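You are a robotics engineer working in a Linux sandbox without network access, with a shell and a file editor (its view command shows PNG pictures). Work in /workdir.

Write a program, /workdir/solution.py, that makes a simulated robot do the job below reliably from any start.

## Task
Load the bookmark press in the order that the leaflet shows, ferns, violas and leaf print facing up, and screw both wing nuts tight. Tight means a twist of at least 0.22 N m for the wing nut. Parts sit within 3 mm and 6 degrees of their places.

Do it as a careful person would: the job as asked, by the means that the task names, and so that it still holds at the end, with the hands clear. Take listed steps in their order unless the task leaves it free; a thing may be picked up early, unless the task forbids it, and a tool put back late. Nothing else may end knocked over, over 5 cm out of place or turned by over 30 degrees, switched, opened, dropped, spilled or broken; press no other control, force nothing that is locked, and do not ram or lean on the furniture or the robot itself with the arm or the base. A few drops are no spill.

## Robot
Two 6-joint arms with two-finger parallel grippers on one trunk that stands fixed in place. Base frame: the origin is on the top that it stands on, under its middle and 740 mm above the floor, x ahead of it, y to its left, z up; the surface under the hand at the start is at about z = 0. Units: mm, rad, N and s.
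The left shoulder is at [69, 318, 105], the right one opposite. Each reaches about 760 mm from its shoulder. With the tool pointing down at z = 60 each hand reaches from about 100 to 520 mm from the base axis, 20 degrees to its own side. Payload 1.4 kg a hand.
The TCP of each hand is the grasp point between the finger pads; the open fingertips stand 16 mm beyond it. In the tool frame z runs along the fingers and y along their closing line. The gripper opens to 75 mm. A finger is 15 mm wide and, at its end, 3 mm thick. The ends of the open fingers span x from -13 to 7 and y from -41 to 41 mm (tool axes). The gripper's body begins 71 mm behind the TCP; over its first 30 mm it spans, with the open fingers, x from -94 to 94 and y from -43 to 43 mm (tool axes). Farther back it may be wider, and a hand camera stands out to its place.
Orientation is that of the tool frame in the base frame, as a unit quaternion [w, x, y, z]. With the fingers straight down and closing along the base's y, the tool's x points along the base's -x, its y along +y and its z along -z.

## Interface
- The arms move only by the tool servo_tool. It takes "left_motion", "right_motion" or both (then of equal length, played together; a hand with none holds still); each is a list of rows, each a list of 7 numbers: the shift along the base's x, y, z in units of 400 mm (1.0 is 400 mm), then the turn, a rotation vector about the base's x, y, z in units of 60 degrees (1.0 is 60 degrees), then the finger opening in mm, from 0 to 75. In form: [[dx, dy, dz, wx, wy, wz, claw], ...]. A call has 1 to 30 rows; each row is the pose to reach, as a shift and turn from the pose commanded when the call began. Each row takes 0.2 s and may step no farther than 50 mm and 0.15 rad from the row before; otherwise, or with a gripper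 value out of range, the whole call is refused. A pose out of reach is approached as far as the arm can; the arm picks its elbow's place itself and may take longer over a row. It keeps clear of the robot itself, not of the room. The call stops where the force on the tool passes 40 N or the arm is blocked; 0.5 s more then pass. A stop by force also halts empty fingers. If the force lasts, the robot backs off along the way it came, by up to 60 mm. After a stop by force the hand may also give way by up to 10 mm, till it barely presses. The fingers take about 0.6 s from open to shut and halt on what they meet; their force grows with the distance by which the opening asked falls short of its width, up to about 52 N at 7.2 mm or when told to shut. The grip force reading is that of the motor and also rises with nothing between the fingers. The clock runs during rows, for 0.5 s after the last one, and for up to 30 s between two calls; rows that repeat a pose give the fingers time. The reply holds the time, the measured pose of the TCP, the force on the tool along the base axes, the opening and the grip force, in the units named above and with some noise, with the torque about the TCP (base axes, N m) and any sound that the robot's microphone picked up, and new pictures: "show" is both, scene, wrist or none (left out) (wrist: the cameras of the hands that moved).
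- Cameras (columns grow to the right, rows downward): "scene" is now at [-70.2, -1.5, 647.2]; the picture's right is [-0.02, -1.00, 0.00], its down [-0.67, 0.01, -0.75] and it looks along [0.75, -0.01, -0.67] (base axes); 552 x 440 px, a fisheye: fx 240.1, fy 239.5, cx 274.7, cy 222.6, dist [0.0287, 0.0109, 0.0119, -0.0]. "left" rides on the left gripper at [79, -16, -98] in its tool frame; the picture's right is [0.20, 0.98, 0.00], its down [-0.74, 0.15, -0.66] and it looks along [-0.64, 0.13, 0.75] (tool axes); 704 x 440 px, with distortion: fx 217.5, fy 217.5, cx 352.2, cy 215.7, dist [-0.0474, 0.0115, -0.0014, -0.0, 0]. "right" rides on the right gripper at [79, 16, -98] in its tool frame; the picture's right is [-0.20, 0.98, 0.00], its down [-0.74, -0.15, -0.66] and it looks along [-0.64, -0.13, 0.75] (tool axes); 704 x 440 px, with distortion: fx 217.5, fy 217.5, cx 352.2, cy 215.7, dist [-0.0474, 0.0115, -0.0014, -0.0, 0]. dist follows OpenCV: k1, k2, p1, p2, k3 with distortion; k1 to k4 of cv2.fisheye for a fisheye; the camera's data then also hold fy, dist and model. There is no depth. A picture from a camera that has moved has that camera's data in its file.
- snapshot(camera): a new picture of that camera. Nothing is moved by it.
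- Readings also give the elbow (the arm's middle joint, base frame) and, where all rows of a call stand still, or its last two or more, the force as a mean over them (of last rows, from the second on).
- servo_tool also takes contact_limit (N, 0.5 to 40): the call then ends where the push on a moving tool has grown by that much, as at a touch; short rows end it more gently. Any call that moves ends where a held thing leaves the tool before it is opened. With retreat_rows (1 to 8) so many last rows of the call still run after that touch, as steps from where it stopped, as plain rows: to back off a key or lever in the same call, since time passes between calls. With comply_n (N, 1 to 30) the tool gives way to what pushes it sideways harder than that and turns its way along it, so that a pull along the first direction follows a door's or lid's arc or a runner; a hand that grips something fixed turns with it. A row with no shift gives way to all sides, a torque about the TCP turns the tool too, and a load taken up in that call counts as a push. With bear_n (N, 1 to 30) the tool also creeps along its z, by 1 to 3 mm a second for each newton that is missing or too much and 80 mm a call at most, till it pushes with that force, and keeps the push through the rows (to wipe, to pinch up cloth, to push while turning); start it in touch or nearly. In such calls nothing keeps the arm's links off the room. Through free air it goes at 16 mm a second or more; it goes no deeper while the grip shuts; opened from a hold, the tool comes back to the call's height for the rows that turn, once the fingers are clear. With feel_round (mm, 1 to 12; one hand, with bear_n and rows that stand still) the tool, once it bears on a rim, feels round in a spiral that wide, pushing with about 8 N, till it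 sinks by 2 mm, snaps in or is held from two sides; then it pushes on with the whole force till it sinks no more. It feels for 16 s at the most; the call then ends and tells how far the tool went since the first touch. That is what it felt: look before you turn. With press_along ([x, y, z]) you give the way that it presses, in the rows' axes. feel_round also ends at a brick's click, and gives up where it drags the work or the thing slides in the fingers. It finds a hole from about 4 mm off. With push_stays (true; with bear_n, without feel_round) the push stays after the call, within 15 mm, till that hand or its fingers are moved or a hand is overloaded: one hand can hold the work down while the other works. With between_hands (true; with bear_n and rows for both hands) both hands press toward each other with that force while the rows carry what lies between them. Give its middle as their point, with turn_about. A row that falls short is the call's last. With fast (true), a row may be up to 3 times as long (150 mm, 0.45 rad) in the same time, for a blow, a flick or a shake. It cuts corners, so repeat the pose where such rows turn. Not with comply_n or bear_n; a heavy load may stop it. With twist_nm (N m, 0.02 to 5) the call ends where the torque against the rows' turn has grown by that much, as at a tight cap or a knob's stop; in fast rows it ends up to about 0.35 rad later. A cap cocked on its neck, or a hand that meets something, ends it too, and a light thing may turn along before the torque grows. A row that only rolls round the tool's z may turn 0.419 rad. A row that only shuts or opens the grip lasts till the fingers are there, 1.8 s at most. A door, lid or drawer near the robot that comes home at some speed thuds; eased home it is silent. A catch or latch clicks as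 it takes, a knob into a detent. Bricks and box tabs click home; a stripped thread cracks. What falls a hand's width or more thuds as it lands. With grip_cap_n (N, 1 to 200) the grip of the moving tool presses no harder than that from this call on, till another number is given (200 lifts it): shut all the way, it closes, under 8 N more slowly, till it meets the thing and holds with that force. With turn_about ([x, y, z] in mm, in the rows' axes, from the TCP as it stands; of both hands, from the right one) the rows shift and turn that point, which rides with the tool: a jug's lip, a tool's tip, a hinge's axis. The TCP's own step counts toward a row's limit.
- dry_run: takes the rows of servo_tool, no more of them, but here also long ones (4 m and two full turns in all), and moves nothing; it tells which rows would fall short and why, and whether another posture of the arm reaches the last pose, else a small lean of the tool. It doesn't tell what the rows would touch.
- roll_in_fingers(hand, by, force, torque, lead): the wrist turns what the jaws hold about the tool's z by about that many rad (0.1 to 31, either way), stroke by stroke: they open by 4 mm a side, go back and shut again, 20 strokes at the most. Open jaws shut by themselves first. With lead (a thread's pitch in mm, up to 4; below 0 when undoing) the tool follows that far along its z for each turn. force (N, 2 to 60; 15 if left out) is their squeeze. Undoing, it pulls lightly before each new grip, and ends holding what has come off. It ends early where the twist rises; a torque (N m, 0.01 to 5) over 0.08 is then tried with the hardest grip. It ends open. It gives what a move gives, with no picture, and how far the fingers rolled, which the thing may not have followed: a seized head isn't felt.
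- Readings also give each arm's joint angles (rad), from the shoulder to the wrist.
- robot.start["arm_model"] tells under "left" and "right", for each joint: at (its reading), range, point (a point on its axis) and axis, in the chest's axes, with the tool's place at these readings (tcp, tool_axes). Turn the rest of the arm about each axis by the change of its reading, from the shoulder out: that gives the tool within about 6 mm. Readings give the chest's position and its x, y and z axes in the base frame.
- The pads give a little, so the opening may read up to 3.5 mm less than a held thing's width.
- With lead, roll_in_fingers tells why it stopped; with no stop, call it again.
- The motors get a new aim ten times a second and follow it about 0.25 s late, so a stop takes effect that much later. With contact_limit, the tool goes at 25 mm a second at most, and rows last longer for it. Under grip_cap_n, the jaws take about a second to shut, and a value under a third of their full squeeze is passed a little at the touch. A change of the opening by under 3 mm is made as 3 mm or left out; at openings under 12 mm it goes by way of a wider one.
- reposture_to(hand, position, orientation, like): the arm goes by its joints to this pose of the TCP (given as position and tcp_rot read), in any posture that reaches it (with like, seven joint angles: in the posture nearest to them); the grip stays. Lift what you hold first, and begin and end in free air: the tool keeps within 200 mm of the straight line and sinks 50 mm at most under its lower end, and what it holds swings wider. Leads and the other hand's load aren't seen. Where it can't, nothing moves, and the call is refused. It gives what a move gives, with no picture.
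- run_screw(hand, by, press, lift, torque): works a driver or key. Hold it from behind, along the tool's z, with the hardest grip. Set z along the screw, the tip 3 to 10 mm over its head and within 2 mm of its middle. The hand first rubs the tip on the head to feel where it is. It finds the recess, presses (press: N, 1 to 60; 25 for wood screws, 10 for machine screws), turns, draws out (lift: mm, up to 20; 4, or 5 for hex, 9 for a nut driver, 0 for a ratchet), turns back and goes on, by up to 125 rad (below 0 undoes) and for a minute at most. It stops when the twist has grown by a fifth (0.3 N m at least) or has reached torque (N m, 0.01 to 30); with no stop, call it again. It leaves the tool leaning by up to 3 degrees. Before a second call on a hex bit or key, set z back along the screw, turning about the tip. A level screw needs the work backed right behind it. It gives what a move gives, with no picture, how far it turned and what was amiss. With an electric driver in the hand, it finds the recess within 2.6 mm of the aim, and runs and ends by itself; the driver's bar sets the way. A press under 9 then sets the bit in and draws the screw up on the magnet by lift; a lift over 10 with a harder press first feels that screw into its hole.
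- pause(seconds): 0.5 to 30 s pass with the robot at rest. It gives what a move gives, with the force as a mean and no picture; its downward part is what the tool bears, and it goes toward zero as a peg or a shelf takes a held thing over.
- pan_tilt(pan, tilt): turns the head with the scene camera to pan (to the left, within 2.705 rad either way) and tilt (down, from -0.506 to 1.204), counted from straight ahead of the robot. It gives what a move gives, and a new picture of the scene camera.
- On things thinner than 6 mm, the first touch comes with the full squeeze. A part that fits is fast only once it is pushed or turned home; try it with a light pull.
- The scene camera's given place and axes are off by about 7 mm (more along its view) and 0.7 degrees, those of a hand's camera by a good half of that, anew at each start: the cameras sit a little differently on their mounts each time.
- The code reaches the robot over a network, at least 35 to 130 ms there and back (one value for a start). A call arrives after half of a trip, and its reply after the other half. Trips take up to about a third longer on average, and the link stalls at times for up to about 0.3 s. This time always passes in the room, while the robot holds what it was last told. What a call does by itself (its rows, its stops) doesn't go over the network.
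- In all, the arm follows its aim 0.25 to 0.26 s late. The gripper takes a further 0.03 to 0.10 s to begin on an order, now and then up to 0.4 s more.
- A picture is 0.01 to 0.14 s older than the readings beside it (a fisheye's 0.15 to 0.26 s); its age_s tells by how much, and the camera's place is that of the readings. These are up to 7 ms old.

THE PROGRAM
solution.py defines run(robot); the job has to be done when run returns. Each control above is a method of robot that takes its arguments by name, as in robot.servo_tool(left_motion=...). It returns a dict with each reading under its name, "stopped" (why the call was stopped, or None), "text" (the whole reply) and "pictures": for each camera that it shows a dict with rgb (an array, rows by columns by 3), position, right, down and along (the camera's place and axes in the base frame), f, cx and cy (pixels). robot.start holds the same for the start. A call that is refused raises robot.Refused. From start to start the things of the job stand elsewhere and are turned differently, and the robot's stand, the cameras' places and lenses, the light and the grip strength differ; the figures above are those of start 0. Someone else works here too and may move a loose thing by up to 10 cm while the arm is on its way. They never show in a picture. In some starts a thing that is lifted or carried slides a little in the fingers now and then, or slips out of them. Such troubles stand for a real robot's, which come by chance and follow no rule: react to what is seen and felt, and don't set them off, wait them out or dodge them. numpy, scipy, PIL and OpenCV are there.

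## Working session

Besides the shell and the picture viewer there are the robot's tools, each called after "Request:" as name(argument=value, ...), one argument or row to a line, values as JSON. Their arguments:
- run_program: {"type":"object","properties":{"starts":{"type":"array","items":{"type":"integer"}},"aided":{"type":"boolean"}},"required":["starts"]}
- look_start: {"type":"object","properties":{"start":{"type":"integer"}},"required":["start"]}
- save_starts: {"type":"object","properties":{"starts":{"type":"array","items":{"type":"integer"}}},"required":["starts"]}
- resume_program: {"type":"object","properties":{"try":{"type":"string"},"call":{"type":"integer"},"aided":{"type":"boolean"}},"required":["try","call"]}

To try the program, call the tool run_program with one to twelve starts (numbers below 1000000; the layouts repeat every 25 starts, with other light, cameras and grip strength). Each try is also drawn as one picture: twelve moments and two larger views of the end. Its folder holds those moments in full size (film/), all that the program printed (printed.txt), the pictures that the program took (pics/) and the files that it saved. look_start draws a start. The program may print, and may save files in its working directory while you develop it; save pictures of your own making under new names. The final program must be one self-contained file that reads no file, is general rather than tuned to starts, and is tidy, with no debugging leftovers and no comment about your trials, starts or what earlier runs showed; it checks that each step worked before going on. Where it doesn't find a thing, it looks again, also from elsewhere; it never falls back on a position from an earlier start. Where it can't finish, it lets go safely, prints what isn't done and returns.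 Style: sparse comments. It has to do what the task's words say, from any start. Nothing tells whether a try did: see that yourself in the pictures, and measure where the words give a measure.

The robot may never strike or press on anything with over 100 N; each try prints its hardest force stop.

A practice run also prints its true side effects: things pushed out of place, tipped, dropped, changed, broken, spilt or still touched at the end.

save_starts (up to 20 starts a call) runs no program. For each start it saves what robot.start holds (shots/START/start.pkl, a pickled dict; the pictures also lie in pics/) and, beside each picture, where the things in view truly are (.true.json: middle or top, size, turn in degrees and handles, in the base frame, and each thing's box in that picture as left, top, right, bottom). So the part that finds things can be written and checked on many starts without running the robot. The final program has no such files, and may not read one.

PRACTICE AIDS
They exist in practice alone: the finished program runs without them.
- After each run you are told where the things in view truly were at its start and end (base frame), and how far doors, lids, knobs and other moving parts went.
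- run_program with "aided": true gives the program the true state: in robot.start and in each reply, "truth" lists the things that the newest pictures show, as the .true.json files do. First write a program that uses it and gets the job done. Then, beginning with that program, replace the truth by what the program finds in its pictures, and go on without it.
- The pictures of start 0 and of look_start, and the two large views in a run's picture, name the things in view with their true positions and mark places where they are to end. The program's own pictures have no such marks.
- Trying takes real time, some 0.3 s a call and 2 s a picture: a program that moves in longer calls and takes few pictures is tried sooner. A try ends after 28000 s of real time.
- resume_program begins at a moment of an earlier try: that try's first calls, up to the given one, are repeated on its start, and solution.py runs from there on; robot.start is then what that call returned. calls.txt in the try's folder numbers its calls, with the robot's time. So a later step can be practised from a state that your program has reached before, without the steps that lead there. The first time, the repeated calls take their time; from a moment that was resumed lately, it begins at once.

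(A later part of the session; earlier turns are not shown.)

```bash
cd /workdir && cat src/h_watch.py src/i_find.py
```

```text
# ---------------------------------------------------------------- looking

def spread_of(aside, up, roll, pitch, yaw):
    return np.r_[aside, aside, up, np.array([roll, pitch, yaw]) * DEG]


def standing(aside, yaw):
    return spread_of(aside, .3, .2, .2, yaw)


def posture(q):
    return np.stack([q[..., 0], q[..., 1:4].sum(-1), q[..., 4], q[..., 5]], -1)


class Watch(Room):
    def look(self, hand):
        view = hand.look()
        view.hide_balls(*self.shade(self.other(hand), self.other(hand).q))
        if hand.held:
            view.held = self.follow_grasp(hand, view)
            for box in hand.held.boxes:
                view.hide(view.tool @ hand.grasp, box_corners(*box))
        return self.take(view)

    @staticmethod
    def follow_grasp(hand, view):
        """Measures how the held thing lies in the fingers; it may have slid or pivoted between the pads."""
        carry = adjoint(inv(hand.grasp))
        fits = [locate(view, hand.held.model, view.tool @ hand.grasp, carry @ covariance(spread) @ carry.T)
                for spread in ([1.5, 1, 1.5, 3 * DEG, 3 * DEG, 2 * DEG], [6, 1, 5, 4 * DEG, 10 * DEG, 3 * DEG])]
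        fit = fits[int(fits[1].score > fits[0].score + .06)]
        if fit.score > (.45 if hand.held.print else .36):
            hand.grasp = inv(view.tool) @ fit.pose
        return fit

    @staticmethod
    def shade(hand, q):
        """Balls that cover all that the arm may hide."""
        centres, radii = hand.balls(q, 75, True)
        return np.vstack([centres, hand.foot, hand.foot * [1, 1, .3]]), np.r_[radii + 8, 55, 65]

    @staticmethod
    def in_sight(hand, tools, points, reach=330):
        """Which of the points the camera would see from each tool pose, with the fingers as in the last picture."""
        local = apply(inv(tools @ hand.mount), points)
        shown = hand.last_view.shows(hand.last_view.pixels(local))
        return shown & (local[..., 2] > 40) & (norm(local) < reach)

    def vantages(self, hand, centre, above=0., wide=1., count=500):
        """Random clear poses from which the camera looks toward the centre."""
        yaw, pitch, lean, ahead, aside, height = self.random.uniform(
            (-np.pi, -.4, -.4, -50 * wide, -70 * wide, 85), (np.pi, .4, .4, 50, 70 * wide, 135), (count, 6)).T
        tools = level(*centre[:2], above, yaw) @ shift(ahead, aside, height) @ downward(0, pitch, lean)
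        q = hand.joints(tools)
        good = np.flatnonzero(joint_room(q) > .06)[:80]
        good = good[self.clearance(hand, q[good], 75, loaded=True) > (22 if hand.calibrated else 36)]
        return tools[good], q[good]

    def tour(self, hand, things, count):
        """Looks at the things from postures as different as can be, to learn the arm's errors."""
        hand.look()
        views, marks = [], np.concatenate([apply(t.pose, [(x, 0, 0) for x in (-90, 0, 90)]) for t in things])
        tools, q = map(np.concatenate, zip(*[self.vantages(hand, t.middle(), 10.) for t in things]))
        shown, worth = self.in_sight(hand, tools, marks), np.ones(len(marks))
        novelty = np.full(len(q), 1.2)
        for _ in range(min(count, len(q))):
            k = np.argmax((shown @ worth) ** .5 * novelty - .1 * norm(q - hand.aim))
            novelty = np.minimum(novelty, norm((posture(q) - posture(q[k])) * [1.5, 2, 2, .6]))
            with suppress(Trouble):
                self.travel(hand, tools[k])
                worth[shown[k]] *= .6
                views.append(hand.look())
                views[-1].others = self.shade(self.other(hand), self.other(hand).q)
        if len(views) < 3:
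            return
        hand.find_fingers(views)
        for view in views:
            view.hide_balls(*view.others)
            self.take(view)
        self.review(views)
        self.review(views)
        hand.calibrated = sum(bool(view.sightings) for view in views) > 2

    def calibrate(self, hand):
        things = sorted(self.all(*LOOKS), key=lambda thing: norm(thing.middle() - hand.foot))
        things = things[:1] + [thing for thing in things[1:] if norm(thing.middle() - hand.foot) < 560]
        for _ in range(2):
            if not hand.calibrated:
                self.tour(hand, things, 8)
        if not hand.calibrated:
            raise Trouble(f'the {hand.name} camera does not find the parts')

    def view_of(self, place, above=0., hand=None, radius=25., unlike=()):
        """A close picture of the place, from another side than these views."""
        marks = place + radius * np.vstack([0 * Z, ring(0 * Z, 1, 8)[:, :3]])
        hands = [hand] if hand else sorted(self.hands, key=lambda h: norm(place - h.foot) + 200 * (not h.calibrated))
        for hand, wide in itertools.product(hands, (1, 3)):
            tools, q = self.vantages(hand, place, above, wide)
            if not len(q):
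                continue
            self.calibrate(hand)
            rays = (tools @ hand.mount)[:, :3, 3] - place
            merit = self.in_sight(hand, tools, marks, 480).mean(1) * 4 - norm(rays) / 100 - .15 * norm(q - hand.aim)
            for view in unlike:
                merit += 2 * np.minimum(norm(unit(rays) - unit(view.camera[:3, 3] - place)), .7)
            for k in np.argsort(-merit)[:3]:
                with suppress(Trouble):
                    self.travel(hand, tools[k])
                    return self.look(hand)
        raise Trouble('no arm can look there')


# ---------------------------------------------------------------- finding the things

LONG_THINGS = {'base': 1, 'board': 1, 'fern': 1, 'viola': 1, 'spacer': 2, 'top': 1}
NEIGHBOURS = {'base': ('board',), 'board': ('base',), 'fern': ('viola',), 'viola': ('fern',), 'spacer': ('fern', 'top'),
              'top': ('spacer',), 'washer': ('board',), 'nut': ('board', 'base')}
PLACES = on_plane(grid(np.arange(40, 720, 20.), np.arange(-760, 761, 20.)).T, 8.)


def unplaced(kind):
    if kind not in THICKNESS:
        return Thing(kind, np.eye(4), standing(10, 4))
    if kind == 'top':
        return Thing(kind, shift(z=22.), spread_of(10, 6, 12, 4, 4))
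    return Thing(kind, shift(z=REST_TOP + THICKNESS[kind]), spread_of(10, 1.5, 1, .5, 4))


class Finder(Watch):
    def __init__(self, robot):
        super().__init__([Hand(robot, name) for name in ('left', 'right')])
        self.robot, self.overviews, self.loose = robot, [], dict(LONG_THINGS, washer=2, nut=2)

    def overview(self, pan=0.):
        self.robot.pan_tilt(pan=pan, tilt=1.)
        view = View(self.robot.snapshot(camera='scene')['pictures']['scene'])
        for hand in self.hands:
            view.hide_balls(*self.shade(hand, hand.q))
        view.hide_balls([(0, 0, 10), (-60, 0, 10)], [58, 58])
        self.overviews.append(view)
        return view

    def blank_out(self, view):
        for leaflet in self.all('leaflet'):
            view.hide(leaflet.pose, box_corners((-222, -152, 0), (222, 160, 0)))

    def uncover(self, hand):
        """Parks the arm where it hides least of what the overviews have hidden so far."""
        places = PLACES[norm(PLACES - hand.foot) < 600][::3]
        around = places[:, None] + ring(0 * Z, 70, 6)[:, :3]
        worth = .2 ** sum(view.covers(around).all(1) for view in self.overviews)
        eye = self.overviews[-1].camera[:3, 3]
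        spots, rays, losses = self.parking(hand), unit(places - eye), []
        for spot in spots:
            centres, radii = self.shade(hand, spot)
            hidden = (norm(np.cross(rays[:, None], centres - eye)) < radii + 25).any(1)
            losses.append(worth @ hidden + norm(spot - hand.q))
        for k in np.argsort(losses)[:3]:
            with suppress(Trouble):
                return self.drive(hand, spots[k])

    def overlaps(self, thing, others):
        points = apply(thing.pose, thing.balls()[:, :3]) * [1, 1, 0]
        return any((other.distance(points + other.middle() * Z) < 1).mean() > .25 for other in others)

    def explore(self):
        """Finds the leaflet and the long things with the head camera, moving the arms out of its way."""
        sought, found, leaflets = [unplaced(kind) for kind in LONG_THINGS], [], []
        for attempt in range(6):
            view = self.overview((0, 0, .3, -.3, .15, -.15)[attempt])
            if not any(fit.score > .6 and fit.share > .8 for fit in leaflets):
                leaflets.append(find_leaflet(view))
            self.things = []
            self.add(Thing('leaflet', max(leaflets, key=lambda fit: fit.score * fit.share ** .3).pose,
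                           [15, 5, 12, DEG, 2 * DEG, DEG]))
            self.blank_out(view)
            found += long_things(view, sought)
            merits = []
            for merit, thing, T in sorted(found, key=lambda item: -item[0]):
                thing = thing.at(T, thing.spread * [1.2, 1.2, 1, 1, 1, .8])
                if (merit > .2 and len(self.all(thing.kind)) < LONG_THINGS[thing.kind]
                        and not self.overlaps(thing, self.all(*LONG_THINGS))):
                    merits.append(merit)
                    self.add(self.admit(thing) if merit > .45 else thing)
            self.solve()
            if attempt and len(merits) == sum(LONG_THINGS.values()) and min(merits) > .42 - .04 * attempt:
                break
            for hand in self.hands:
                self.uncover(hand)

    def add_rests(self):
        """The rests are mostly hidden; they lie under the raised plates and toward the darker side of a lone one."""
        plates = [plate for plate in self.all('fern', 'viola', 'spacer') if plate.pose[2, 3] > 14]
        for plate in plates:
            T, sides = level(*plate.pose[:2, 3], 0, yaw_of(plate.pose)), [0]
            if sum(norm(other.middle() - plate.middle()) < 100 for other in plates) == 1:
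                strip = on_plane(grid(np.arange(-64, 65, 8), np.arange(32, 105, 6)).T, 3.)
                sides.append(min((-1, 1), key=lambda side: self.brightness(apply(T, strip * [1, side, 1]))))
            for side in sides:
                self.add(Thing('rest', T @ shift(y=side * 76.), standing(2, 1)))

    def brightness(self, points):
        points = points[np.min([thing.distance(points + 10 * Z) for thing in self.all(*LOOKS)], 0) > 12]
        values = np.concatenate([patch(view, np.eye(4), points[view.covers(points)])[:, 0] - table_tone(view)[0]
                                 for view in self.overviews + self.views])
        return np.median(values) if len(values) else 0.

    def vacant(self, places, kind):
        """Which places are not taken by a known thing of this kind, by the press's studs or by the leaflet."""
        room = [thing.distance(places) - 8 for thing in self.all(kind, 'leaflet')]
        room += [norm(places - apply(base.pose, (x, 0, 52))) - 25 for base in self.all('base') for x in (-STUD_X, STUD_X)]
        room += [norm((places - hand.foot)[:, :2]) - 60 for hand in self.hands]
        return np.min(room, 0) > 0

    def spot_nut(self, views, near, radius):
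        places = near * [1, 1, 0] + on_plane(grid(*[np.arange(-radius, radius + 1, 5.)] * 2).T, 9.)
        places = places[self.vacant(places, 'nut')]
        for _ in range(3):
            merits = brass_spots(views, places) if len(places) else np.zeros(1)
            if merits.max() < .25:
                return None
            place = places[np.argmax(merits)]
            close = [self.view_of(place)]
            close.append(self.view_of(place, unlike=close))
            nearby = place + grid(*[np.arange(-18, 19, 3.)] * 2, (0, 6, 12, 20)).T
            merit, T = nut_pose(close, nearby[np.argmax(brass_spots(close, nearby))], self.random)
            if merit > .55:
                nut = self.add(self.settled_nut(T))
                for view in close:
                    view.things.append(nut)
                self.review(close)
                return nut
            places = places[norm(places - place) > 30]

    @staticmethod
    def settled_nut(T):
        """The nut near this pose, taken to stand or lie on the table where it nearly does."""
        hub, axis = apply(T, HUB_HEIGHT / 2 * Z), T[:3, 2]
        if axis[2] > .9 and hub[2] < 8:
            return Thing('nut', level(*hub[:2], 0, yaw_of(T)), spread_of(2, .3, .5, .5, 8))
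        if abs(axis[2]) < .3 and hub[2] < 11:
            flat = pose(on_plane(hub[:2], HUB_RADIUS + .1), rot(np.cross(axis, unit(axis * [1, 1, 0]))) @ T[:3, :3])
            doubt = np.diag(np.r_[2, 2, .5, np.array([8, 8, 8]) * DEG] ** 2)
            doubt[3:, 3:] -= np.outer(*[np.cross(Z, flat[:3, 2])] * 2) * (7.4 * DEG) ** 2
            carry = adjoint(shift(z=HUB_HEIGHT / 2) @ pose(axes=flat[:3, :3].T))
            return Thing('nut', flat @ shift(z=-HUB_HEIGHT / 2), carry @ doubt @ carry.T)
        return Thing('nut', T, spread_of(2, 2, 8, 8, 8))

    def spot_washer(self, views, near, radius):
        steps = np.arange(-radius, radius + 1, 2.5)
        places = near * [1, 1, 0] + grid(steps, steps, (WASHER_THICK, 10, WASHER_TOP)).T
        places = places[self.vacant(places, 'washer')]
        for _ in range(3):
            merits = washer_merit(views, pose(places)) if len(places) else np.zeros(1)
            if merits.max() < .15:
                return None
            place = places[np.argmax(merits)]
            close = [self.view_of(place)]
            close.append(self.view_of(place, unlike=close))
            nearby = place * [1, 1, 0] + grid(*[np.arange(-16, 17, 2.)] * 2, np.arange(2, 27, 2.)).T
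            centre = nearby[np.argmax(washer_merit(close, pose(nearby)))]
            washer = self.add(Thing('washer', pose(centre), spread_of(2, 2, 2, 2, .1)))
            for view in close:
                view.things.append(washer)
            self.review(close)
            if all(washer in view.sightings for view in close) and washer_merit(close, washer.pose[None])[0] > .12:
                return washer
            washer.present, places = False, places[norm((places - place)[:, :2]) > 20]

    def spot_long(self, view, lost):
        self.blank_out(view)
        if lost.kind in THICKNESS:
            sought = [lost.at(shift(z=z), spread_of(8, 8, 10, 5, 4)) for z in (14., 40.)]
        else:
            sought = [lost.at(np.eye(4), standing(8, 4))]
        for merit, thing, T in sorted(sum((long_things(view, [one]) for one in sought), []), key=lambda item: -item[0]):
            thing = thing.at(T, thing.spread)
            twins = [other for other in self.all(*LOOKS) if other.print == thing.print]
            if merit > .25 and not self.overlaps(thing, twins):
                self.add(thing)
                with suppress(Trouble):
                    close = [self.view_of(thing.middle(), 30., radius=70.)]
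                    close.append(self.view_of(thing.middle(), 30., radius=70., unlike=close))
                    self.review(close)
                    if all(thing in one.sightings for one in close):
                        return thing
                thing.present = False

    def spot(self, lost, views, near, radius):
        if lost.print:
            return self.spot_long(views[-1], lost)
        return (self.spot_nut if lost.kind == 'nut' else self.spot_washer)(views, near, radius)

    def search(self, lost, anchors, views=()):
        """Finds a thing whose place is not known: in these views, then looking ever farther around the anchors."""
        lost.present, seen, middle = False, [], np.mean(anchors, 0)
        found = self.spot(lost, views, middle, 300 if len(views) > 2 else 130) if views else None
        places = PLACES[self.inside(PLACES) > BORDER - 50]
        for attempt in range(12):
            if found:
                break
            with suppress(Trouble):
                if attempt % 4 == 2 and lost.kind != 'washer':
                    for hand in self.hands:
                        self.uncover(hand)
                    found = self.spot(lost, [self.overview()], middle, 400)
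                    continue
                fresh = np.min([norm(places - place) for place in seen] + [np.full(len(places), 150)], 0)
                seen.append(places[np.argmax(3 * fresh - cdist(places, anchors).min(1))])
                found = self.spot(lost, [self.view_of(seen[-1], 50., radius=90.)], seen[-1], 160)
        if not found:
            raise Trouble(f'a {lost.kind} cannot be found')
        return self.admit(found)

    def recognise(self, view, thing):
        """The thing as this close view shows it, or None if it is not there."""
        if thing.kind == 'nut':
            return thing if evidence([view], 'nut', thing.pose[None], NUT_BODY).mean() > .45 else None
        if thing.kind == 'washer':
            return thing if thing in view.sightings and washer_merit([view], thing.pose[None])[0] > .05 else None
        near = view.fits.get(thing)
        spread = np.maximum(np.sqrt(np.diag(covariance(thing.spread))), spread_of(8, 0, 0, 0, 4))
        wide = locate(view, thing.model, thing.pose, spread)
        if (wide.score > max(.5, near.score + .07 if near else 0) and wide.share > .3
                and resembles(view, wide.pose @ shift(z=thing.top), thing.print)):
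            view.sightings.pop(thing, None)
            thing = self.renew(thing, wide.pose, spread)
            view.things.append(thing)
            view.fits[thing] = self.sight(view, thing)
            self.solve()
        return thing if thing in view.sightings and view.astray[thing] < 10 else None

    def confirm(self, view, thing):
        """The thing as this view or one from another side shows it; it is searched for if it has gone."""
        views, place = [view], thing.middle()
        for second in (False, True):
            if second:
                views.append(self.view_of(place, place[2], radius=70. if thing.print else 25., unlike=views))
            found = self.recognise(views[-1], thing)
            if found:
                return self.admit(found)
            thing = self.things[-1] if not thing.present else thing
            views[-1].sightings.pop(thing, None)
        return self.search(thing, [place], views)

    def gather(self, kind, views=()):
        """Searches till as many loose things of this kind are known as there are."""
        while len(self.all(kind)) < self.loose[kind]:
            gone = [thing for thing in self.things if thing.kind == kind and not thing.present][-1:]
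            anchors = gone + self.all(*NEIGHBOURS[kind]) or self.all()
            self.search(gone[0] if gone else unplaced(kind), [thing.middle() for thing in anchors], views)

    def take_stock(self):
        if not self.views:
            self.explore()
        self.calibrate(min(self.hands, key=lambda hand: sum(norm(t.middle() - hand.foot) for t in self.all())))
        for thing in self.all(*LONG_THINGS):
            views = [view for view in self.views if thing in view.sightings]
            if len(views) > 1:
                self.admit(self.recognise(max(views, key=lambda view: view.fits[thing].share), thing) or thing)
            elif not self.recognise(self.view_of(thing.middle(), 15., radius=70.), thing):
                thing.present = False
        for kind in LONG_THINGS:
            self.gather(kind)
        self.gather('nut', self.overviews + self.views)
        self.add_rests()
        for seat in self.all('board')[0].pose @ WASHER_SEATS:
            washer = self.add(Thing('washer', seat, standing(1.5, .1)))
            for view in self.views:
                view.things.append(washer)
                self.sight(view, washer)
        self.solve()
```

```bash
cd /workdir && cat dev/replay.py dev/rd.py dev/p1.py dev/b.sh dev/ed.py dev/x_trace.py dev/tail_log.py dev/x_score.py dev/x_say.py; ls runs | tail -20; df -h /workdir | tail -1
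```

```text
"""replay(run, source): runs the program offline on the logged replies; returns its globals and the frames of the traceback"""
import pickle,cv2,sys,os,traceback,numpy as np,io,contextlib
class End(BaseException): pass
class Replay:
    class Refused(Exception): pass
    def __init__(s,log,until): s.log=log;s.i=0;s.start=log[0][2];s.until=until
    def __getattr__(s,name):
        def call(**a):
            s.i+=1
            if s.i>=min(len(s.log),s.until) or s.log[s.i][0]!=name: raise End(f'{s.i} {name}')
            if name=='servo_tool':
                k=[k for k in a if 'motion' in k][0];b=s.log[s.i][1].get(k)
                if b is None or abs(np.array(a[k][-1])-b[-1])[:6].max()>s.tol: raise End(f'{s.i} differs')
            if 'refused' in s.log[s.i][2]: raise s.Refused(s.log[s.i][2]['refused'])
            return s.log[s.i][2]
        return call
    tol=.01
def load(run):
    import glob
    fs=sorted(glob.glob(f'/workdir/runs/{run}/log*.part')) or [f'/workdir/runs/{run}/log.pkl']
    return pickle.loads(b''.join(open(f,'rb').read() for f in fs))
def replay(run,source=None,until=10**9,quiet=True):
    log,notes=load(run)
    for n,a,r in log:
        for p in r['pictures'].values(): p['rgb']=cv2.imdecode(p['rgb'],1)
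    src=open(source).read() if source else notes['source'];G={'__name__':'sol'};open('/workdir/dev/_sol.py','w').write(src);exec(compile(src,'/workdir/dev/_sol.py','exec'),G)
    rec=G['REC']=G['Recorder'](Replay(log,until));rec.keep=lambda n,a,r:(setattr(rec,'truth',r.get('truth') or rec.truth),rec.log.append((n,a,r)));F={}
    try:
        with contextlib.redirect_stdout(io.StringIO() if quiet else sys.stdout): G['_run'](rec)
    except BaseException as e:
        print('ended:',repr(e));tb=e.__traceback__
        while tb: F[tb.tb_frame.f_code.co_name]=dict(tb.tb_frame.f_locals);tb=tb.tb_next
    G['log']=log
    return G,F
from replay import *
log,notes=load(sys.argv[1])
for i in range(int(sys.argv[2]),min(len(log),int(sys.argv[3])+1)):
    n,a,r=log[i]
    if n=='servo_tool' and 'text' in r:
        h='left' if 'left_motion' in a else 'right'
        print(i,len(a[h+'_motion']),r[h+'_position'],r[h+'_ft_force'],r[h+'_wrist_torque'][2],r[h+'_finger_gap'],r[h+'_grasp_force'],(r['stopped'] or '')[:70],*[f"{t['name'][-4:]}{t['centre']}{t['yaw']}/{t['tilt']}" for t in r.get('truth') or [] if any(k in t['name'] for k in sys.argv[4:]) and 'board' not in t['name'][-5:] and np.hypot(*np.subtract(t['centre'],r[h+'_position'])[:2])<110])
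    else: print(i,n)
"offline planning over the layouts with the true places"
from lib import *
exec(open('x_truth.py').read())
class R: pass
def full_truth(n):
    import os
    out={(t['name'],tuple(t['centre'])):t for t in all_truth(n)}
    if os.path.exists(f'truth{n}.json'): return json.load(open(f'truth{n}.json'))
    return list(out.values())
def job(n):
    r=R();r.start=pickle.load(open(f'../shots/{n}/start.pkl','rb'));J=Press(r);from_truth(J,full_truth(n),0)
    for t in J.all():
        if t.kind not in('leaflet','rest'): J.admit(t)
    for k in J.loose: J.loose[k]=len(J.all(k))
    for h in J.hands: h.calibrated=True
    return J
def describe(p):
    if p.thing.kind in THICKNESS:
        T=p.tool@shift(z=TIP);return f'{p.hand.name[0]}{p.cost:.0f}'+(f'(x{T[0,3]:.0f} z{T[2,3]:.0f} p{abs(T[0,2])*57:.0f} l{abs(T[1,2])*57:.0f})' if p.cost>7.5 else '')
    return f'{p.hand.name[0]}{p.cost:.0f}'
def sim_fetch(J,kind,goals):
    s=''
    for _ in range(5):
        things=J.all(kind)
        d=sorted((p for t in things for p in J.plans(t,goals())),key=lambda p:p.cost)
        if d: d[0].thing.present=False;return s+describe(d[0]),d[0]
        d=sorted(filter(None,(J.detour(t,goals()) for t in things)),key=lambda p:p.cost)
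        if d:
            d[0].thing.present=False;J.add(settled(d[0].thing,d[0].goal));s+=describe(d[0])+'>';continue
        for t in things:
            g=J.drags(t)
            if g: _,h,tool,stroke,length=g[0];s+=f'drag{length:.0f}/{tilt_of(t.pose@tool)/DEG:.0f}>';J.renew(t,pose(length*unit(stroke))@t.pose,t.spread);break
        else: break
    if things: things[0].present=False
    return s+'FAIL',None
if __name__=='__main__':
  for n in map(int,sys.argv[1:]) if sys.argv[1:] else range(25):
    J=job(n);t0=time.time();out=[]
    def mp(poses,costs):
        b=J.base;s,p=sim_fetch(J,'base',lambda:Goals(poses,costs,(0,14),tilt_beyond(20),J.hands))
        if p: m=log6(inv(b.pose)@p.goal);out.append(f'base {s} {norm(m[:2]):.0f}mm {m[5]/DEG:.0f}deg');J.add(settled(b,p.goal))
        else: b.present=True;out.append('base FAIL')
    J.move_press=mp
    try: J.place_press()
    except Trouble as e: out.append(str(e))
    for k in LAYERS:
        if J.all(k): out.append(k[:2]+':'+sim_fetch(J,k,partial(J.over_studs,k))[0])
        J.touched(k)
    for k in('washer','nut'):
        for side in(1,-1):
            try:
                if J.all(k): out.append(k[:2]+':'+sim_fetch(J,k,partial(J.over_studs,k,side))[0])
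            except Trouble as e: out.append(str(e))
    print(n,*out,f'{time.time()-t0:.0f}s',flush=True)
#!/bin/sh
cd /workdir && python3 dev/build.py dev/x_say.py dev/x_score.py dev/x_trace.py "$@" && python3 -c "import ast;ast.parse(open('solution.py').read())"
def edit(p,*pairs):
    p='/workdir/src/'+p if '/' not in p else p;s=open(p).read()
    for a,b in zip(pairs[::2],pairs[1::2]):
        assert s.count(a)==1,(p,a,s.count(a))
        s=s.replace(a,b)
    open(p,'w').write(s)
def cut(p,a,b,new=''):
    p='/workdir/src/'+p if '/' not in p else p;s=open(p).read();assert s.count(a)==1,(a,s.count(a));i=s.index(a);j=s.index(b,i) if b else len(s)
    open(p,'w').write(s[:i]+new+s[j:])


VERBOSE = False
def hook(cls, name, after=None, before=None):
    f = getattr(cls, name)
    def g(s, *a, **k):
        if before: before(s, *a, **k)
        r = f(s, *a, **k)
        if after: after(s, r, *a, **k)
        return r
    setattr(cls, name, g)
def note(*a):
    import io, contextlib
    b = io.StringIO()
    with contextlib.redirect_stdout(b): say(*a)
    NOTES.setdefault('lines', []).append(b.getvalue().rstrip())
    with open('trace.txt', 'a') as f: f.write(b.getvalue())
    if VERBOSE: print(b.getvalue().rstrip())
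def loud(*a):
    note(*a)
    if not VERBOSE: say(*a)
_tinit = Trouble.__init__
def _ti(s, *a):
    _tinit(s, *a); import sys
    f = sys._getframe(1); names = []
    while f and len(names) < 5:
        if f.f_code.co_name not in ('g', '<genexpr>', '<lambda>'): names.append(f.f_code.co_name)
        f = f.f_back
    (note if 'view_of' in names or 'tour' in names or 'uncover' in names else loud)('TROUBLE', *a, '/'.join(names))
Trouble.__init__ = _ti
def _keep(s, *a, **k):
    global J
    J = s
def _fit(v, t):
    f = v.fits.get(t); return 'none' if f is None else f'{f.score:.2f}/{f.share:.2f}/{v.astray.get(t, -1) if v.sightings else -1:.1f}'
hook(Finder, 'explore', lambda s, r: note('explored', len(s.overviews), score(s)), _keep)
hook(Finder, 'search', lambda s, r, lost, *a: note('found', lost.kind, r.middle()), lambda s, lost, *a: (note if lost.kind == 'nut' and not s.all('rest') else loud)('search', lost.kind))
hook(Finder, 'take_stock', lambda s, r: (note('stock', len(s.views), score(s)), [note('nut', n.pose[2, :3] * 57.3, apply(n.pose, 5 * Z), sum(n in v.sightings for v in s.views)) for n in s.all('nut')], NOTES.update(stock=[(t.kind, t.pose, t.spread) for t in s.all()], errors=[h.errors for h in s.hands])))
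hook(Watch, 'tour', lambda s, r, h, *a: note('tour', h.name, h.calibrated, h.errors[:6] / DEG, h.errors[6:9]))
hook(Finder, 'recognise', lambda s, r, v, t: note('  see', t.kind, bool(r), _fit(v, t), '' if r is None or r is t else 'renewed ' + _fit(v, r), '%.2f' % evidence([v], 'nut', t.pose[None], NUT_BODY).mean() if t.kind == 'nut' else '%.2f' % washer_merit([v], t.pose[None])[0] if t.kind == 'washer' else ''))
hook(Carrier, 'pick_up', lambda s, r, p: note('picked', r, p.hand.gap), lambda s, p: note('pick', p.thing.kind, p.hand.name, p.cost, p.thing.middle(), tilt_of(p.thing.pose @ p.tool) / DEG, '->', p.goal[:3, 3], tilt_of(p.goal @ p.tool) / DEG))
_inspect = Carrier.inspect
def _ins(s, h):
    g = h.grasp; v = _inspect(s, h); note('  held', v.held.score, log6(inv(g) @ h.grasp) * D6, h.gap, h.force); return v
Carrier.inspect = _ins
hook(Hand, 'creep', lambda s, r, T, *a, **k: note('  creep', r, (s.tool() - T)[2, 3]))
hook(Carrier, 'set_down', lambda s, r, h, g: note('set down', r.kind, r.pose[2, :3] * 57.3, (r.pose - g)[:3, 3]))
hook(Carrier, 'drag', lambda s, r, t: loud('drag', t.kind, r))
hook(Press, 'move_press', lambda s, r, *a: loud('moved press', log6(inv(s.origin) @ s.base.pose) * D6))
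hook(Press, 'thread_on', lambda s, r, *a: note('threaded', log6(inv(s.base.pose) @ r.tool() @ r.grasp) * D6))
hook(Press, 'drop_on', lambda s, r, *a: note('dropped', log6(inv(s.base.pose) @ [t for t in s.things if t.kind != 'base'][-1].pose) * D6))
hook(Press, 'find_nut', lambda s, r, v, side, *a: note('  nut', r, s.nuts[side][0], wrap(s.nuts[side][1] - s._was[1]) / DEG, _fit(v, s.base), log6(inv([t for t in s.things if t.kind == 'base'][-2].pose) @ s.base.pose)[[0, 1, 5]] * D6[[0, 1, 5]], _nut_truth()), lambda s, v, side, *a: setattr(s, '_was', s.nuts[side]))
def _nut_truth():
    return ' '.join(f"T{t['foot_top_z'][0]:.0f}/{t['tilt']}/{t['yaw']:.0f}" for t in (REC.truth or []) if t['name'] == 'wing nut' and t['centre'][2] > 40 or 'base' in t['name'])
def _st0(s, h, *a): s._n = len(s.idle_twists[h]); s._l = len(REC.log)
def _st1(s, r, h, side, tools, width, force, limit=None):
    F = max(x[2][h.name + '_ft_force'][2] for x in REC.log[s._l:])
    (loud if limit == TIGHT else note)('stroke', r, len(tools), 'gap', REC.log[s._l][2][h.name + '_finger_gap'], 'F', F, *[round(t * 100) for t in s.idle_twists[h][s._n:]])
hook(Press, 'stroke', _st1, _st0)


# ---- dev only
import pickle, time, traceback
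np.set_printoptions(precision=2, suppress=True, linewidth=170)
class Recorder:
    def __init__(s, robot):
        s._r = robot; s.start = robot.start; s.Refused = robot.Refused; s.log = []; s.n = 0; s.truth = robot.start.get('truth'); s.keep('start', {}, robot.start)
    def keep(s, name, args, r):
        if r.get('truth'): s.truth = r['truth']
        r = dict(r); r['pictures'] = {c: dict(p, rgb=cv2.imencode('.png', p['rgb'])[1]) for c, p in r.get('pictures', {}).items()}
        s.log.append((name, args, r))
    def __getattr__(s, name):
        def call(**args):
            try: r = getattr(s._r, name)(**args)
            except s.Refused as e: s.log.append((name, args, dict(refused=str(e), pictures={}))); raise
            s.keep(name, args, r); return r
        return call
_run = run
def run(robot):
    global REC
    rec = REC = Recorder(robot); t = time.process_time()
    try: _run(rec)
    finally:
        NOTES['source'] = open('solution.py').read(); data = pickle.dumps((rec.log, NOTES))
        for i in range(0, len(data), 20000000): open(f'log{i // 20000000}.part', 'wb').write(data[i:i + 20000000])
        print('cpu', round(time.process_time() - t), 'MB', __import__('resource').getrusage(0).ru_maxrss // 1024)


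NAMES = {'bookmark press base': 'base', 'fern blotter': 'fern', 'viola blotter': 'viola', 'corrugated spacer': 'spacer', 'press top board': 'top', 'wing nut board': 'board', 'wide washer': 'washer', 'wing nut': 'nut', 'leaflet': 'leaflet'}
def true_things():
    out = []
    for n, a, r in REC.log:
        for t in r.get('truth') or []:
            if t['name'] in NAMES:
                out = [o for o in out if o['name'] != t['name'] or norm(np.subtract(o['centre'], t['centre'])) > 20] + [t]
    return out
def score(J):
    T = true_things(); s = ''
    for t in J.all(*set(NAMES.values()) - {'leaflet'}):
        m = t.middle(); d = [norm(m[:2] - o['centre'][:2]) for o in T if NAMES[o['name']] == t.kind] or [999]
        s += f' {t.kind[:2]}{min(d):.0f}'
    return s


D6 = np.array([1, 1, 1, 57.3, 57.3, 57.3]); NOTES = dict(moves=[])
def say(*a):
    f = lambda x: f'{x:.2f}' if isinstance(x, (float, np.floating)) else '[' + ' '.join(f'{v:.1f}' for v in x.ravel()) + ']' if isinstance(x, np.ndarray) else str(x)
    print(f'#{len(REC.log) - 1}', *map(f, a))
_hand_run = Hand.run
def _logged_run(s, path, *a, **k):
    q0, a0 = s.q.copy(), s.aim.copy(); r = _hand_run(s, path, *a, **k); NOTES['moves'].append((s.name, q0, a0, np.array(path), s.q.copy(), r, bool(s.held))); return r
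Hand.run = _logged_run
020_start2
021_start2
022_start0
022_start1
022_start10
022_start12
023_start1
023_start2
024_start2
025_start2
026_start2
027_start2
028_start2
029_start2
030_start0
030_start1
030_start10
030_start3
030_start4
030_start7
/dev/vda        252G  2.8G   79G   4% /
```

View /workdir/maps.png

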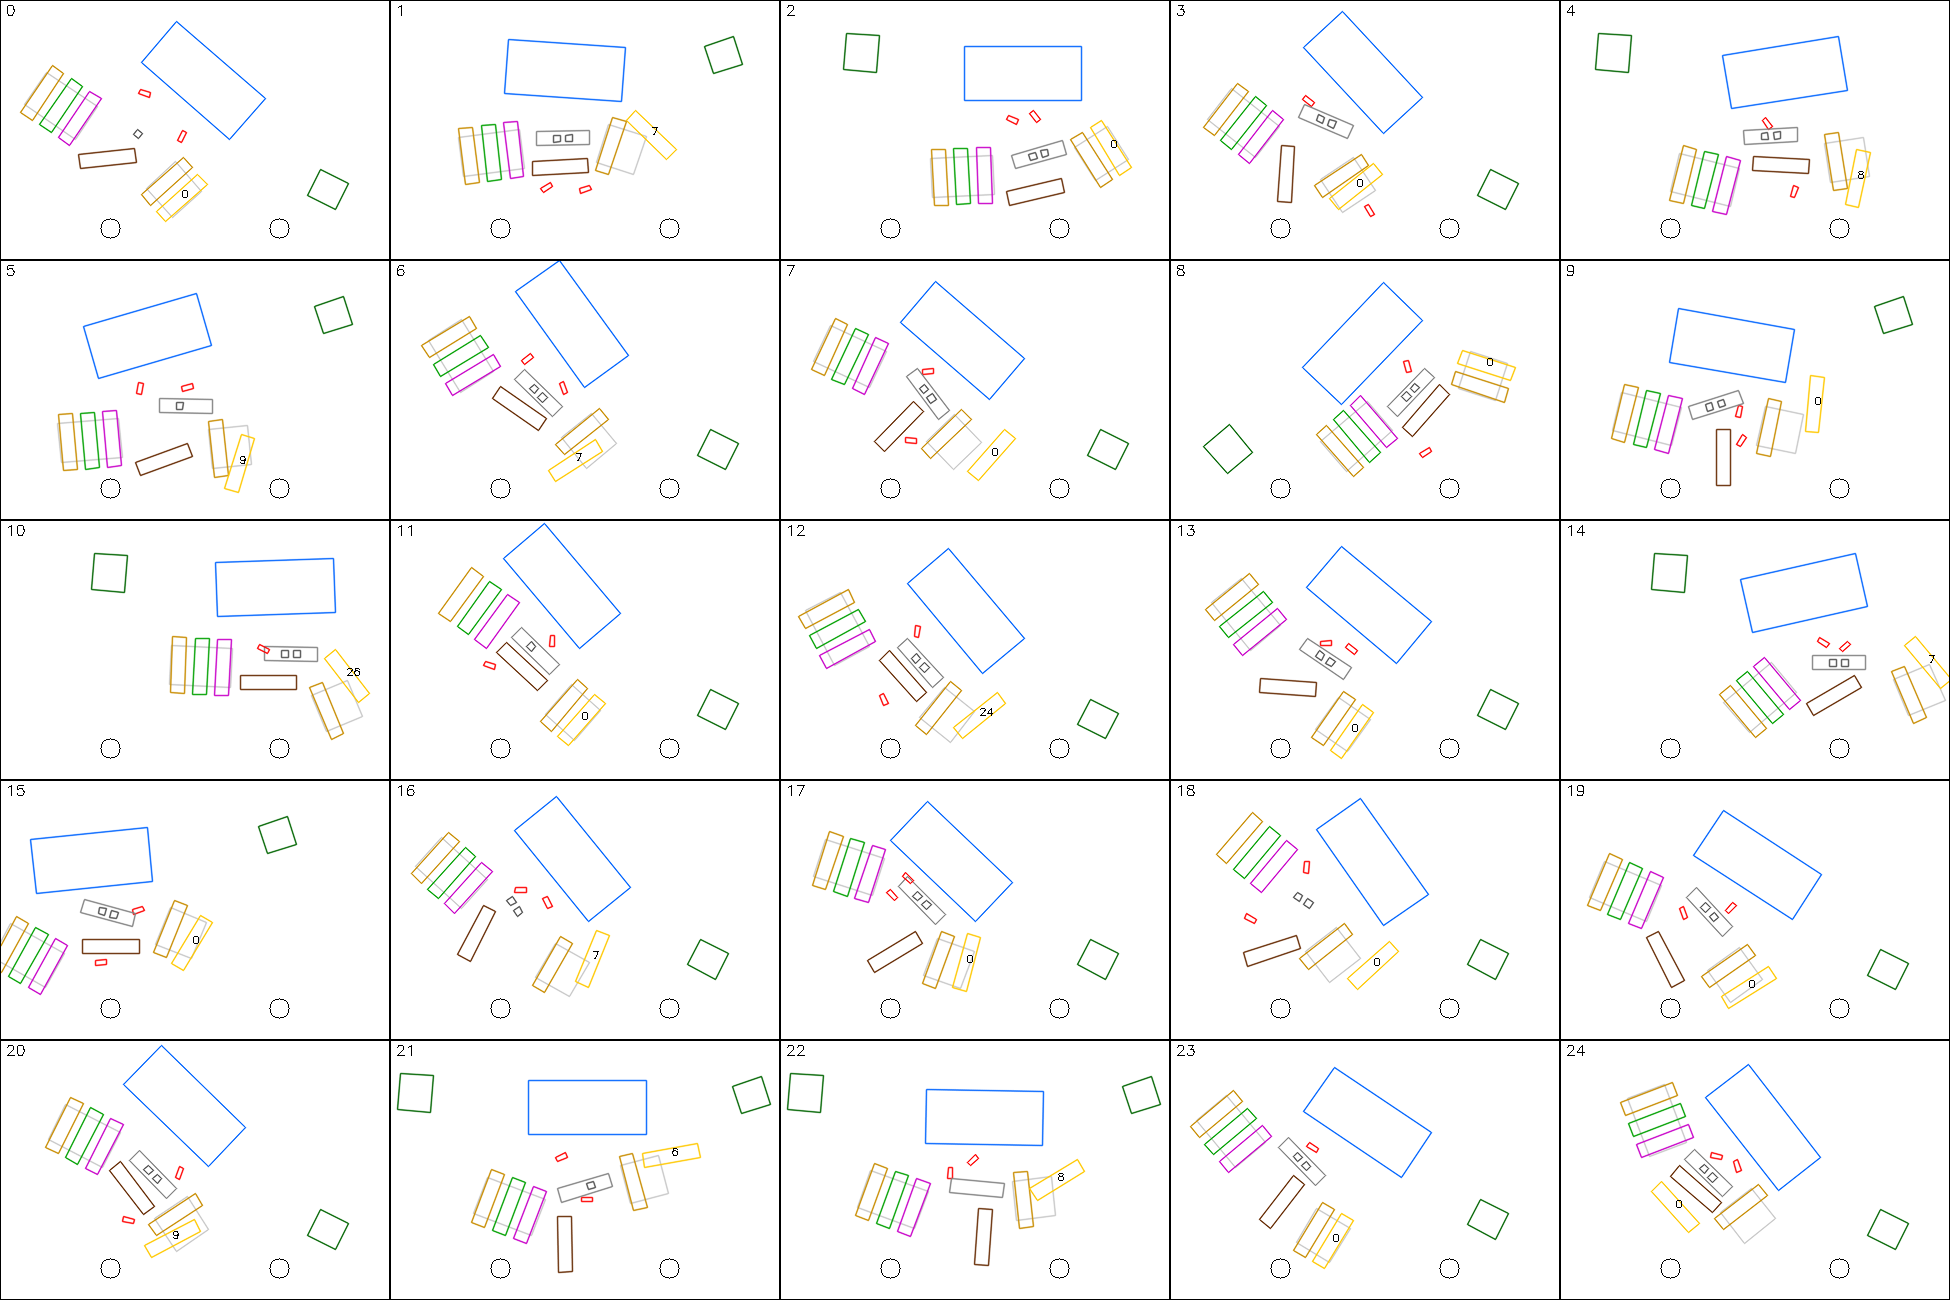

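```bash
cd /workdir && for s in 4 7; do echo == $s; grep -n "^#[0-9]* nut" runs/030_start$s/trace.txt; awk '/pick washer/{n++} n>=2' runs/030_start$s/trace.txt | cut -c1-150 | head -50; done
```

```text
== 4
18:#78 nut [-2.3 57.2 -1.0] [443.8 -38.1 9.1] 3
19:#78 nut [-0.4 57.3 -0.1] [202.7 -144.4 8.7] 2
#235 pick washer right 3.52 [402.4 -33.7 18.6] 0.19 -> [296.5 -174.3 60.2] 0.35
#237   see washer True 0.77/1.00/0.4  0.74
#242   creep 0.82 1.06
#245   held 0.74 [-0.0 0.1 0.1 -0.0 0.4 0.0] 22.50 [1.9 1.9 -0.7]
#245 picked True 22.50
#247   held 0.79 [-0.1 -0.2 0.2 0.3 -1.1 0.0] 22.50 [2.9 2.5 1.5]
#247   see base True 0.64/1.00/2.0  
#254   creep 0.39 1.19
#256   held 0.67 [-0.1 0.1 0.1 0.8 -0.9 0.0] 22.50 [1.3 0.5 0.3]
#256 threaded [-82.0 0.5 54.7 1.0 -0.3 74.9]
#259   see washer True 0.76/1.00/1.3  0.86
#259 dropped [-82.4 0.9 47.5 -0.1 -0.0 74.9]
#259 pick nut left 8.59 [203.9 -140.3 8.7] 29.83 -> [377.3 161.4 3.1] 40.12
#263   see nut True 0.56/1.00/0.6  0.69
#268   creep 0.30 -0.09
#271   held 0.70 [1.3 -0.6 -0.6 -0.3 0.1 2.7] 38.80 [-1.0 -0.3 -1.6]
#271 picked True 38.80
#274   held 0.58 [0.1 0.5 0.7 0.4 0.2 -0.4] 38.80 [1.1 -0.5 0.3]
#278   creep 2.87 10.26
#281   see nut True 0.61/1.00/1.2  0.74
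#281 set down nut [0.1 -0.6 57.3] [-4.0 -5.7 -3.1]
#281 pick nut left 3.71 [373.2 155.6 8.8] 0.58 -> [304.2 -10.4 58.1] 0.13
#284   see nut True 0.48/1.00/1.1  0.72
#289   creep 1.08 0.73
#292   held 0.60 [0.5 1.1 -1.0 0.7 0.2 -0.3] 38.80 [-0.3 0.8 -1.2]
#292 picked True 38.80
#294   held 0.61 [0.2 -0.2 -0.1 -1.2 -0.5 -0.4] 38.80 [0.1 -0.1 -1.5]
#294   see base True 0.60/0.90/2.0  
#298   creep 0.55 3.52
#300   held 0.61 [0.0 -0.2 -0.3 -0.5 -0.1 0.2] 38.80 [-0.6 -1.4 3.1]
#300 threaded [81.8 0.2 53.9 -0.7 0.7 -152.6]
#306   see base True 0.62/0.57/0.8  
#306   nut True 53.51 1.72 0.62/0.57/0.8 [-1.0 0.4 0.2] T0/0/-92 T55/0/117
#313 stroke False 28 gap 38.20 F 14.70
#316   see base True 0.63/0.59/1.3  
#316   nut True 53.07 0.21 0.63/0.59/1.3 [2.6 0.3 0.3] T0/0/-92 T54/0/-66
#323 stroke False 28 gap 38.20 F 14.70
#326   see base True 0.62/0.58/0.9  
#326   nut True 52.65 0.40 0.62/0.58/0.9 [1.0 0.6 0.1] T0/0/-92 T53/0/115
#333 stroke False 28 gap 38.20 F 15.50
#336   see base True 0.61/0.57/1.0  
#336   nut True 52.22 0.05 0.61/0.57/1.0 [0.4 0.0 0.1] T0/0/-92 T53/0/-65
#343 stroke False 28 gap 38.50 F 14.20
#346   see base True 0.64/0.57/0.8  
#346   nut True 51.78 0.14 0.64/0.57/0.8 [0.4 0.2 -0.1] T0/0/-92 T52/0/115
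#353 stroke False 28 gap 38.20 F 13.10
#356   see base True 0.64/0.58/0.9  
#356   nut True 50.82 0.45 0.64/0.58/0.9 [0.3 -0.4 0.0] T0/0/-92 T52/0/-65
#363 stroke False 28 gap 38.50 F 13.50
#366   see base True 0.64/0.58/1.2  
== 7
17:#50 nut [-1.9 57.3 -0.5] [486.4 162.9 8.2] 4
18:#50 nut [-0.5 57.3 -0.6] [228.7 224.7 8.6] 2
#188 pick washer left 3.38 [418.6 176.8 18.5] 0.13 -> [341.8 211.9 61.1] 0.54
#190   see washer True 0.44/1.00/0.7  0.65
#195   creep 0.47 0.16
#198   held 0.60 [0.9 -0.6 0.8 -1.6 -1.4 0.0] 21.90 [1.0 0.3 -0.7]
#198 picked True 21.90
#201   held 0.63 [0.5 -0.8 0.4 3.5 1.4 -0.0] 21.90 [0.6 0.7 -0.1]
#201   see base True 0.68/0.52/1.2  
#211   creep 0.35 1.50
#213   held 0.49 [-0.8 0.8 -0.2 -2.9 -0.7 -0.1] 21.90 [-0.2 -0.7 2.5]
#213 threaded [-82.8 -0.4 54.5 -3.3 2.2 -105.3]
#216   see washer True 0.74/1.00/1.3  0.90
#216 dropped [-82.4 0.0 47.6 0.6 -0.7 -105.4]
#216 drag nut False
#219   see nut True 0.48/0.93/0.9  0.55
#225   creep 0.79 -0.06
#228 drag nut True
#228 drag nut False
#248 tour right True [-1.3 0.3 -0.1 -2.1 1.9 -3.0] [-22.4 -20.1 -4.6]
#252 TROUBLE the right arm was stopped: out of reach run/_logged_run/drive/travel/drag
#256 drag nut False
#260   see nut True 0.58/0.83/6.2  0.59
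#260 drag nut True
#260 drag nut False
#262   see nut True 0.54/0.81/3.2  0.64
#268   creep 0.86 0.12
#271 drag nut True
#271 drag nut False
#271 drag nut False
#271 TROUBLE the nut cannot be taken fetch/thread_on/start_nut/screw/attempt
#273 drag nut False
#273 drag nut False
#273 TROUBLE the nut cannot be taken fetch/thread_on/start_nut/screw/attempt
#273 drag nut False
#273 drag nut False
#273 TROUBLE the nut cannot be taken fetch/thread_on/start_nut/screw/attempt
#273 drag nut False
#273 drag nut False
#273 TROUBLE the nut cannot be taken fetch/thread_on/start_nut/screw/attempt
```

```bash
cd /workdir && for s in 3 10; do echo == $s; grep -n "^#[0-9]* nut" runs/030_start$s/trace.txt; awk '/pick washer/{n++} n>=2' runs/030_start$s/trace.txt | cut -c1-150 | head -70; done
```

```text
== 3
15:#36 nut [-0.8 57.3 0.2] [510.7 210.4 8.5] 2
16:#36 nut [0.7 57.3 -0.7] [123.0 -9.3 8.5] 2
#197 pick washer left 3.78 [451.4 164.9 18.7] 0.19 -> [395.1 244.4 60.5] 0.20
#199   see washer True 0.62/1.00/0.7  0.63
#204   creep 0.09 0.31
#207   held 0.76 [-0.1 0.2 0.0 -0.3 0.7 0.0] 22.40 [-1.2 -0.3 -1.3]
#207 picked True 22.40
#209   held 0.66 [-0.6 -0.5 -0.0 1.7 -3.5 -0.0] 22.40 [1.6 0.0 0.7]
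#209   see base True 0.52/1.00/4.0  
#213   creep 0.34 3.10
#215   held 0.67 [0.7 0.8 0.2 -1.7 3.6 -0.0] 22.40 [-0.7 0.3 0.8]
#215 threaded [-82.7 1.1 55.2 -2.9 3.0 45.0]
#218   see washer True 0.72/1.00/1.0  0.96
#218 dropped [-82.7 -0.8 46.1 0.5 0.1 45.1]
#218 pick nut left 4.64 [513.6 207.8 8.8] 9.08 -> [288.7 208.6 8.6] 10.00
#220   see nut True 0.55/1.00/6.6  0.56
#225   creep 0.69 1.57
#228   held 0.66 [0.2 -0.1 1.2 1.3 0.0 1.0] 38.80 [-1.7 -0.6 -0.8]
#228 picked True 38.80
#230   held 0.68 [-0.0 -0.6 0.6 -0.2 0.3 0.2] 38.80 [-0.3 -0.2 -0.4]
#234   creep 0.44 -0.16
#237   see nut True 0.58/1.00/0.9  0.69
#237 set down nut [17.4 54.6 -1.9] [-3.2 -0.7 -0.6]
#237 pick nut right 8.60 [124.3 -12.3 8.8] 35.97 -> [239.9 -101.6 1.4] 47.65
#257 tour right True [-0.5 0.3 0.6 -0.2 -2.7 1.3] [6.5 -0.2 -1.2]
#259   see nut True 0.62/1.00/1.5  0.65
#264   creep 0.79 0.06
#267   held 0.54 [-1.7 -0.4 -0.1 -0.2 3.0 -1.5] 37.60 [0.3 0.0 -1.1]
#267 picked True 37.60
#270   held 0.50 [-0.4 -0.3 -0.2 0.6 0.9 0.0] 37.60 [0.4 0.2 -0.2]
#274   creep 2.06 14.71
#277   see nut False 0.09/1.00/-1.0  0.00
#280   see nut False 0.17/1.00/-1.0  0.00
#280 search nut
#284 found nut [268.1 -107.1 6.2]
#284 set down nut [0.6 47.3 -32.3] [21.0 -5.8 9.8]
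#286   see nut True 0.54/1.00/1.6  0.59
#292   creep 0.24 0.13
#295 drag nut True
#295 pick nut right 5.90 [267.8 -107.3 7.1] 4.48 -> [262.6 -108.1 8.6] 30.00
#297   see nut True 0.67/1.00/1.4  0.71
#302   creep 0.69 0.63
#305   held 0.68 [-0.7 0.0 -0.2 -0.6 -1.5 -0.4] 38.80 [-0.4 0.1 -0.5]
#305 picked True 38.80
#308   held 0.57 [-0.3 0.4 -0.4 0.8 1.0 0.4] 38.80 [1.1 0.0 1.2]
#312   creep 0.53 0.45
#315   see nut True 0.66/1.00/0.3  0.74
#315 set down nut [17.5 54.5 -2.4] [-2.6 -2.4 -0.1]
#317   see nut True 0.59/0.93/0.4  0.62
#317 drag nut True
#319   see nut True 0.59/1.00/1.1  0.65
#325   creep 1.06 1.79
#328 drag nut True
#331   see nut True 0.73/1.00/0.7  0.68
#337   creep 0.27 0.13
#340 drag nut True
#343   see nut False 0.20/0.86/-1.0  0.00
#346   see nut False 0.32/1.00/-1.0  0.00
#346 search nut
#350 found nut [201.6 190.1 8.0]
#350 drag nut True
#350 pick nut right 12.06 [213.4 -163.8 11.0] 44.31 -> [282.6 -51.8 2.2] 46.86
#352   see nut False 0.34/1.00/-1.0  0.32
#355   see nut False 0.19/1.00/-1.0  0.21
#355 search nut
#359 found nut [205.7 -156.9 7.2]
#361 picked False 59.70
#361 TROUBLE the nut cannot be taken fetch/thread_on/start_nut/screw/attempt
#361 pick nut right 7.14 [205.7 -156.9 7.2] 11.79 -> [131.8 -126.9 1.1] 44.73
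#364   see nut True 0.50/1.00/7.3  0.47
#364 picked False 59.70
#364 pick nut right 6.48 [206.5 -156.6 7.1] 2.80 -> [176.1 -92.7 2.6] 43.79
== 10
21:#156 nut [38.6 42.0 -5.4] [429.1 -249.5 15.2] 2
22:#156 nut [-0.6 57.3 -0.1] [212.3 -371.4 8.6] 2
#327 pick washer right 3.03 [407.7 -368.3 19.0] 0.18 -> [305.2 -347.4 60.1] 0.46
#329   see washer True 0.63/1.00/1.1  0.57
#334   creep 0.16 -0.19
#337   held 0.70 [0.3 0.4 -0.5 1.7 0.4 0.0] 21.80 [-3.3 0.3 -1.5]
#337 picked True 21.80
#339   held 0.80 [-0.4 -0.0 -0.2 0.8 0.9 -0.0] 21.80 [-1.0 0.1 -1.7]
#339   see base True 0.55/0.63/2.1  
#343   creep 0.24 3.55
#345   held 0.70 [-0.6 -0.2 0.3 0.2 -0.5 -0.0] 21.80 [0.0 0.7 0.6]
#345 threaded [-82.0 0.1 54.4 -0.5 -0.7 -120.2]
#348   see washer True 0.60/1.00/1.3  0.97
#348 dropped [-82.0 -0.4 46.9 0.3 -0.6 -120.1]
#348 pick nut right 3.66 [209.2 -371.3 8.8] 14.41 -> [219.6 -169.3 8.6] 15.00
#351   see nut True 0.54/1.00/0.9  0.65
#356   creep 1.36 8.27
#357 TROUBLE the fingers missed the nut pick_up/fetch/thread_on/start_nut/screw
#359 pick nut right 3.78 [209.2 -371.3 8.8] 14.42 -> [205.6 -144.9 8.6] 15.00
#361   see nut True 0.59/1.00/2.9  0.66
#361 picked False 60.20
#364   see nut True 0.48/1.00/1.5  0.65
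#370   creep 0.63 -0.69
#373 drag nut True
#376   see nut True 0.56/1.00/1.6  0.53
#382   creep 0.80 -0.01
#385 drag nut True
#385 drag nut False
#387 TROUBLE the left arm was stopped: out of reach run/_logged_run/drive/travel/drag
#391 drag nut False
#392 TROUBLE the left arm was stopped: out of reach run/_logged_run/drive/travel/drag
#395 TROUBLE a pose is out of reach glide/recover/attempt/run/run
#395 drag nut False
#395 drag nut False
#395 TROUBLE the nut cannot be taken fetch/thread_on/start_nut/screw/attempt
#396 TROUBLE a pose is out of reach glide/recover/attempt/run/run
#396 drag nut False
#396 drag nut False
#396 TROUBLE the nut cannot be taken fetch/thread_on/start_nut/screw/attempt
#397 TROUBLE a pose is out of reach glide/recover/attempt/run/run
```

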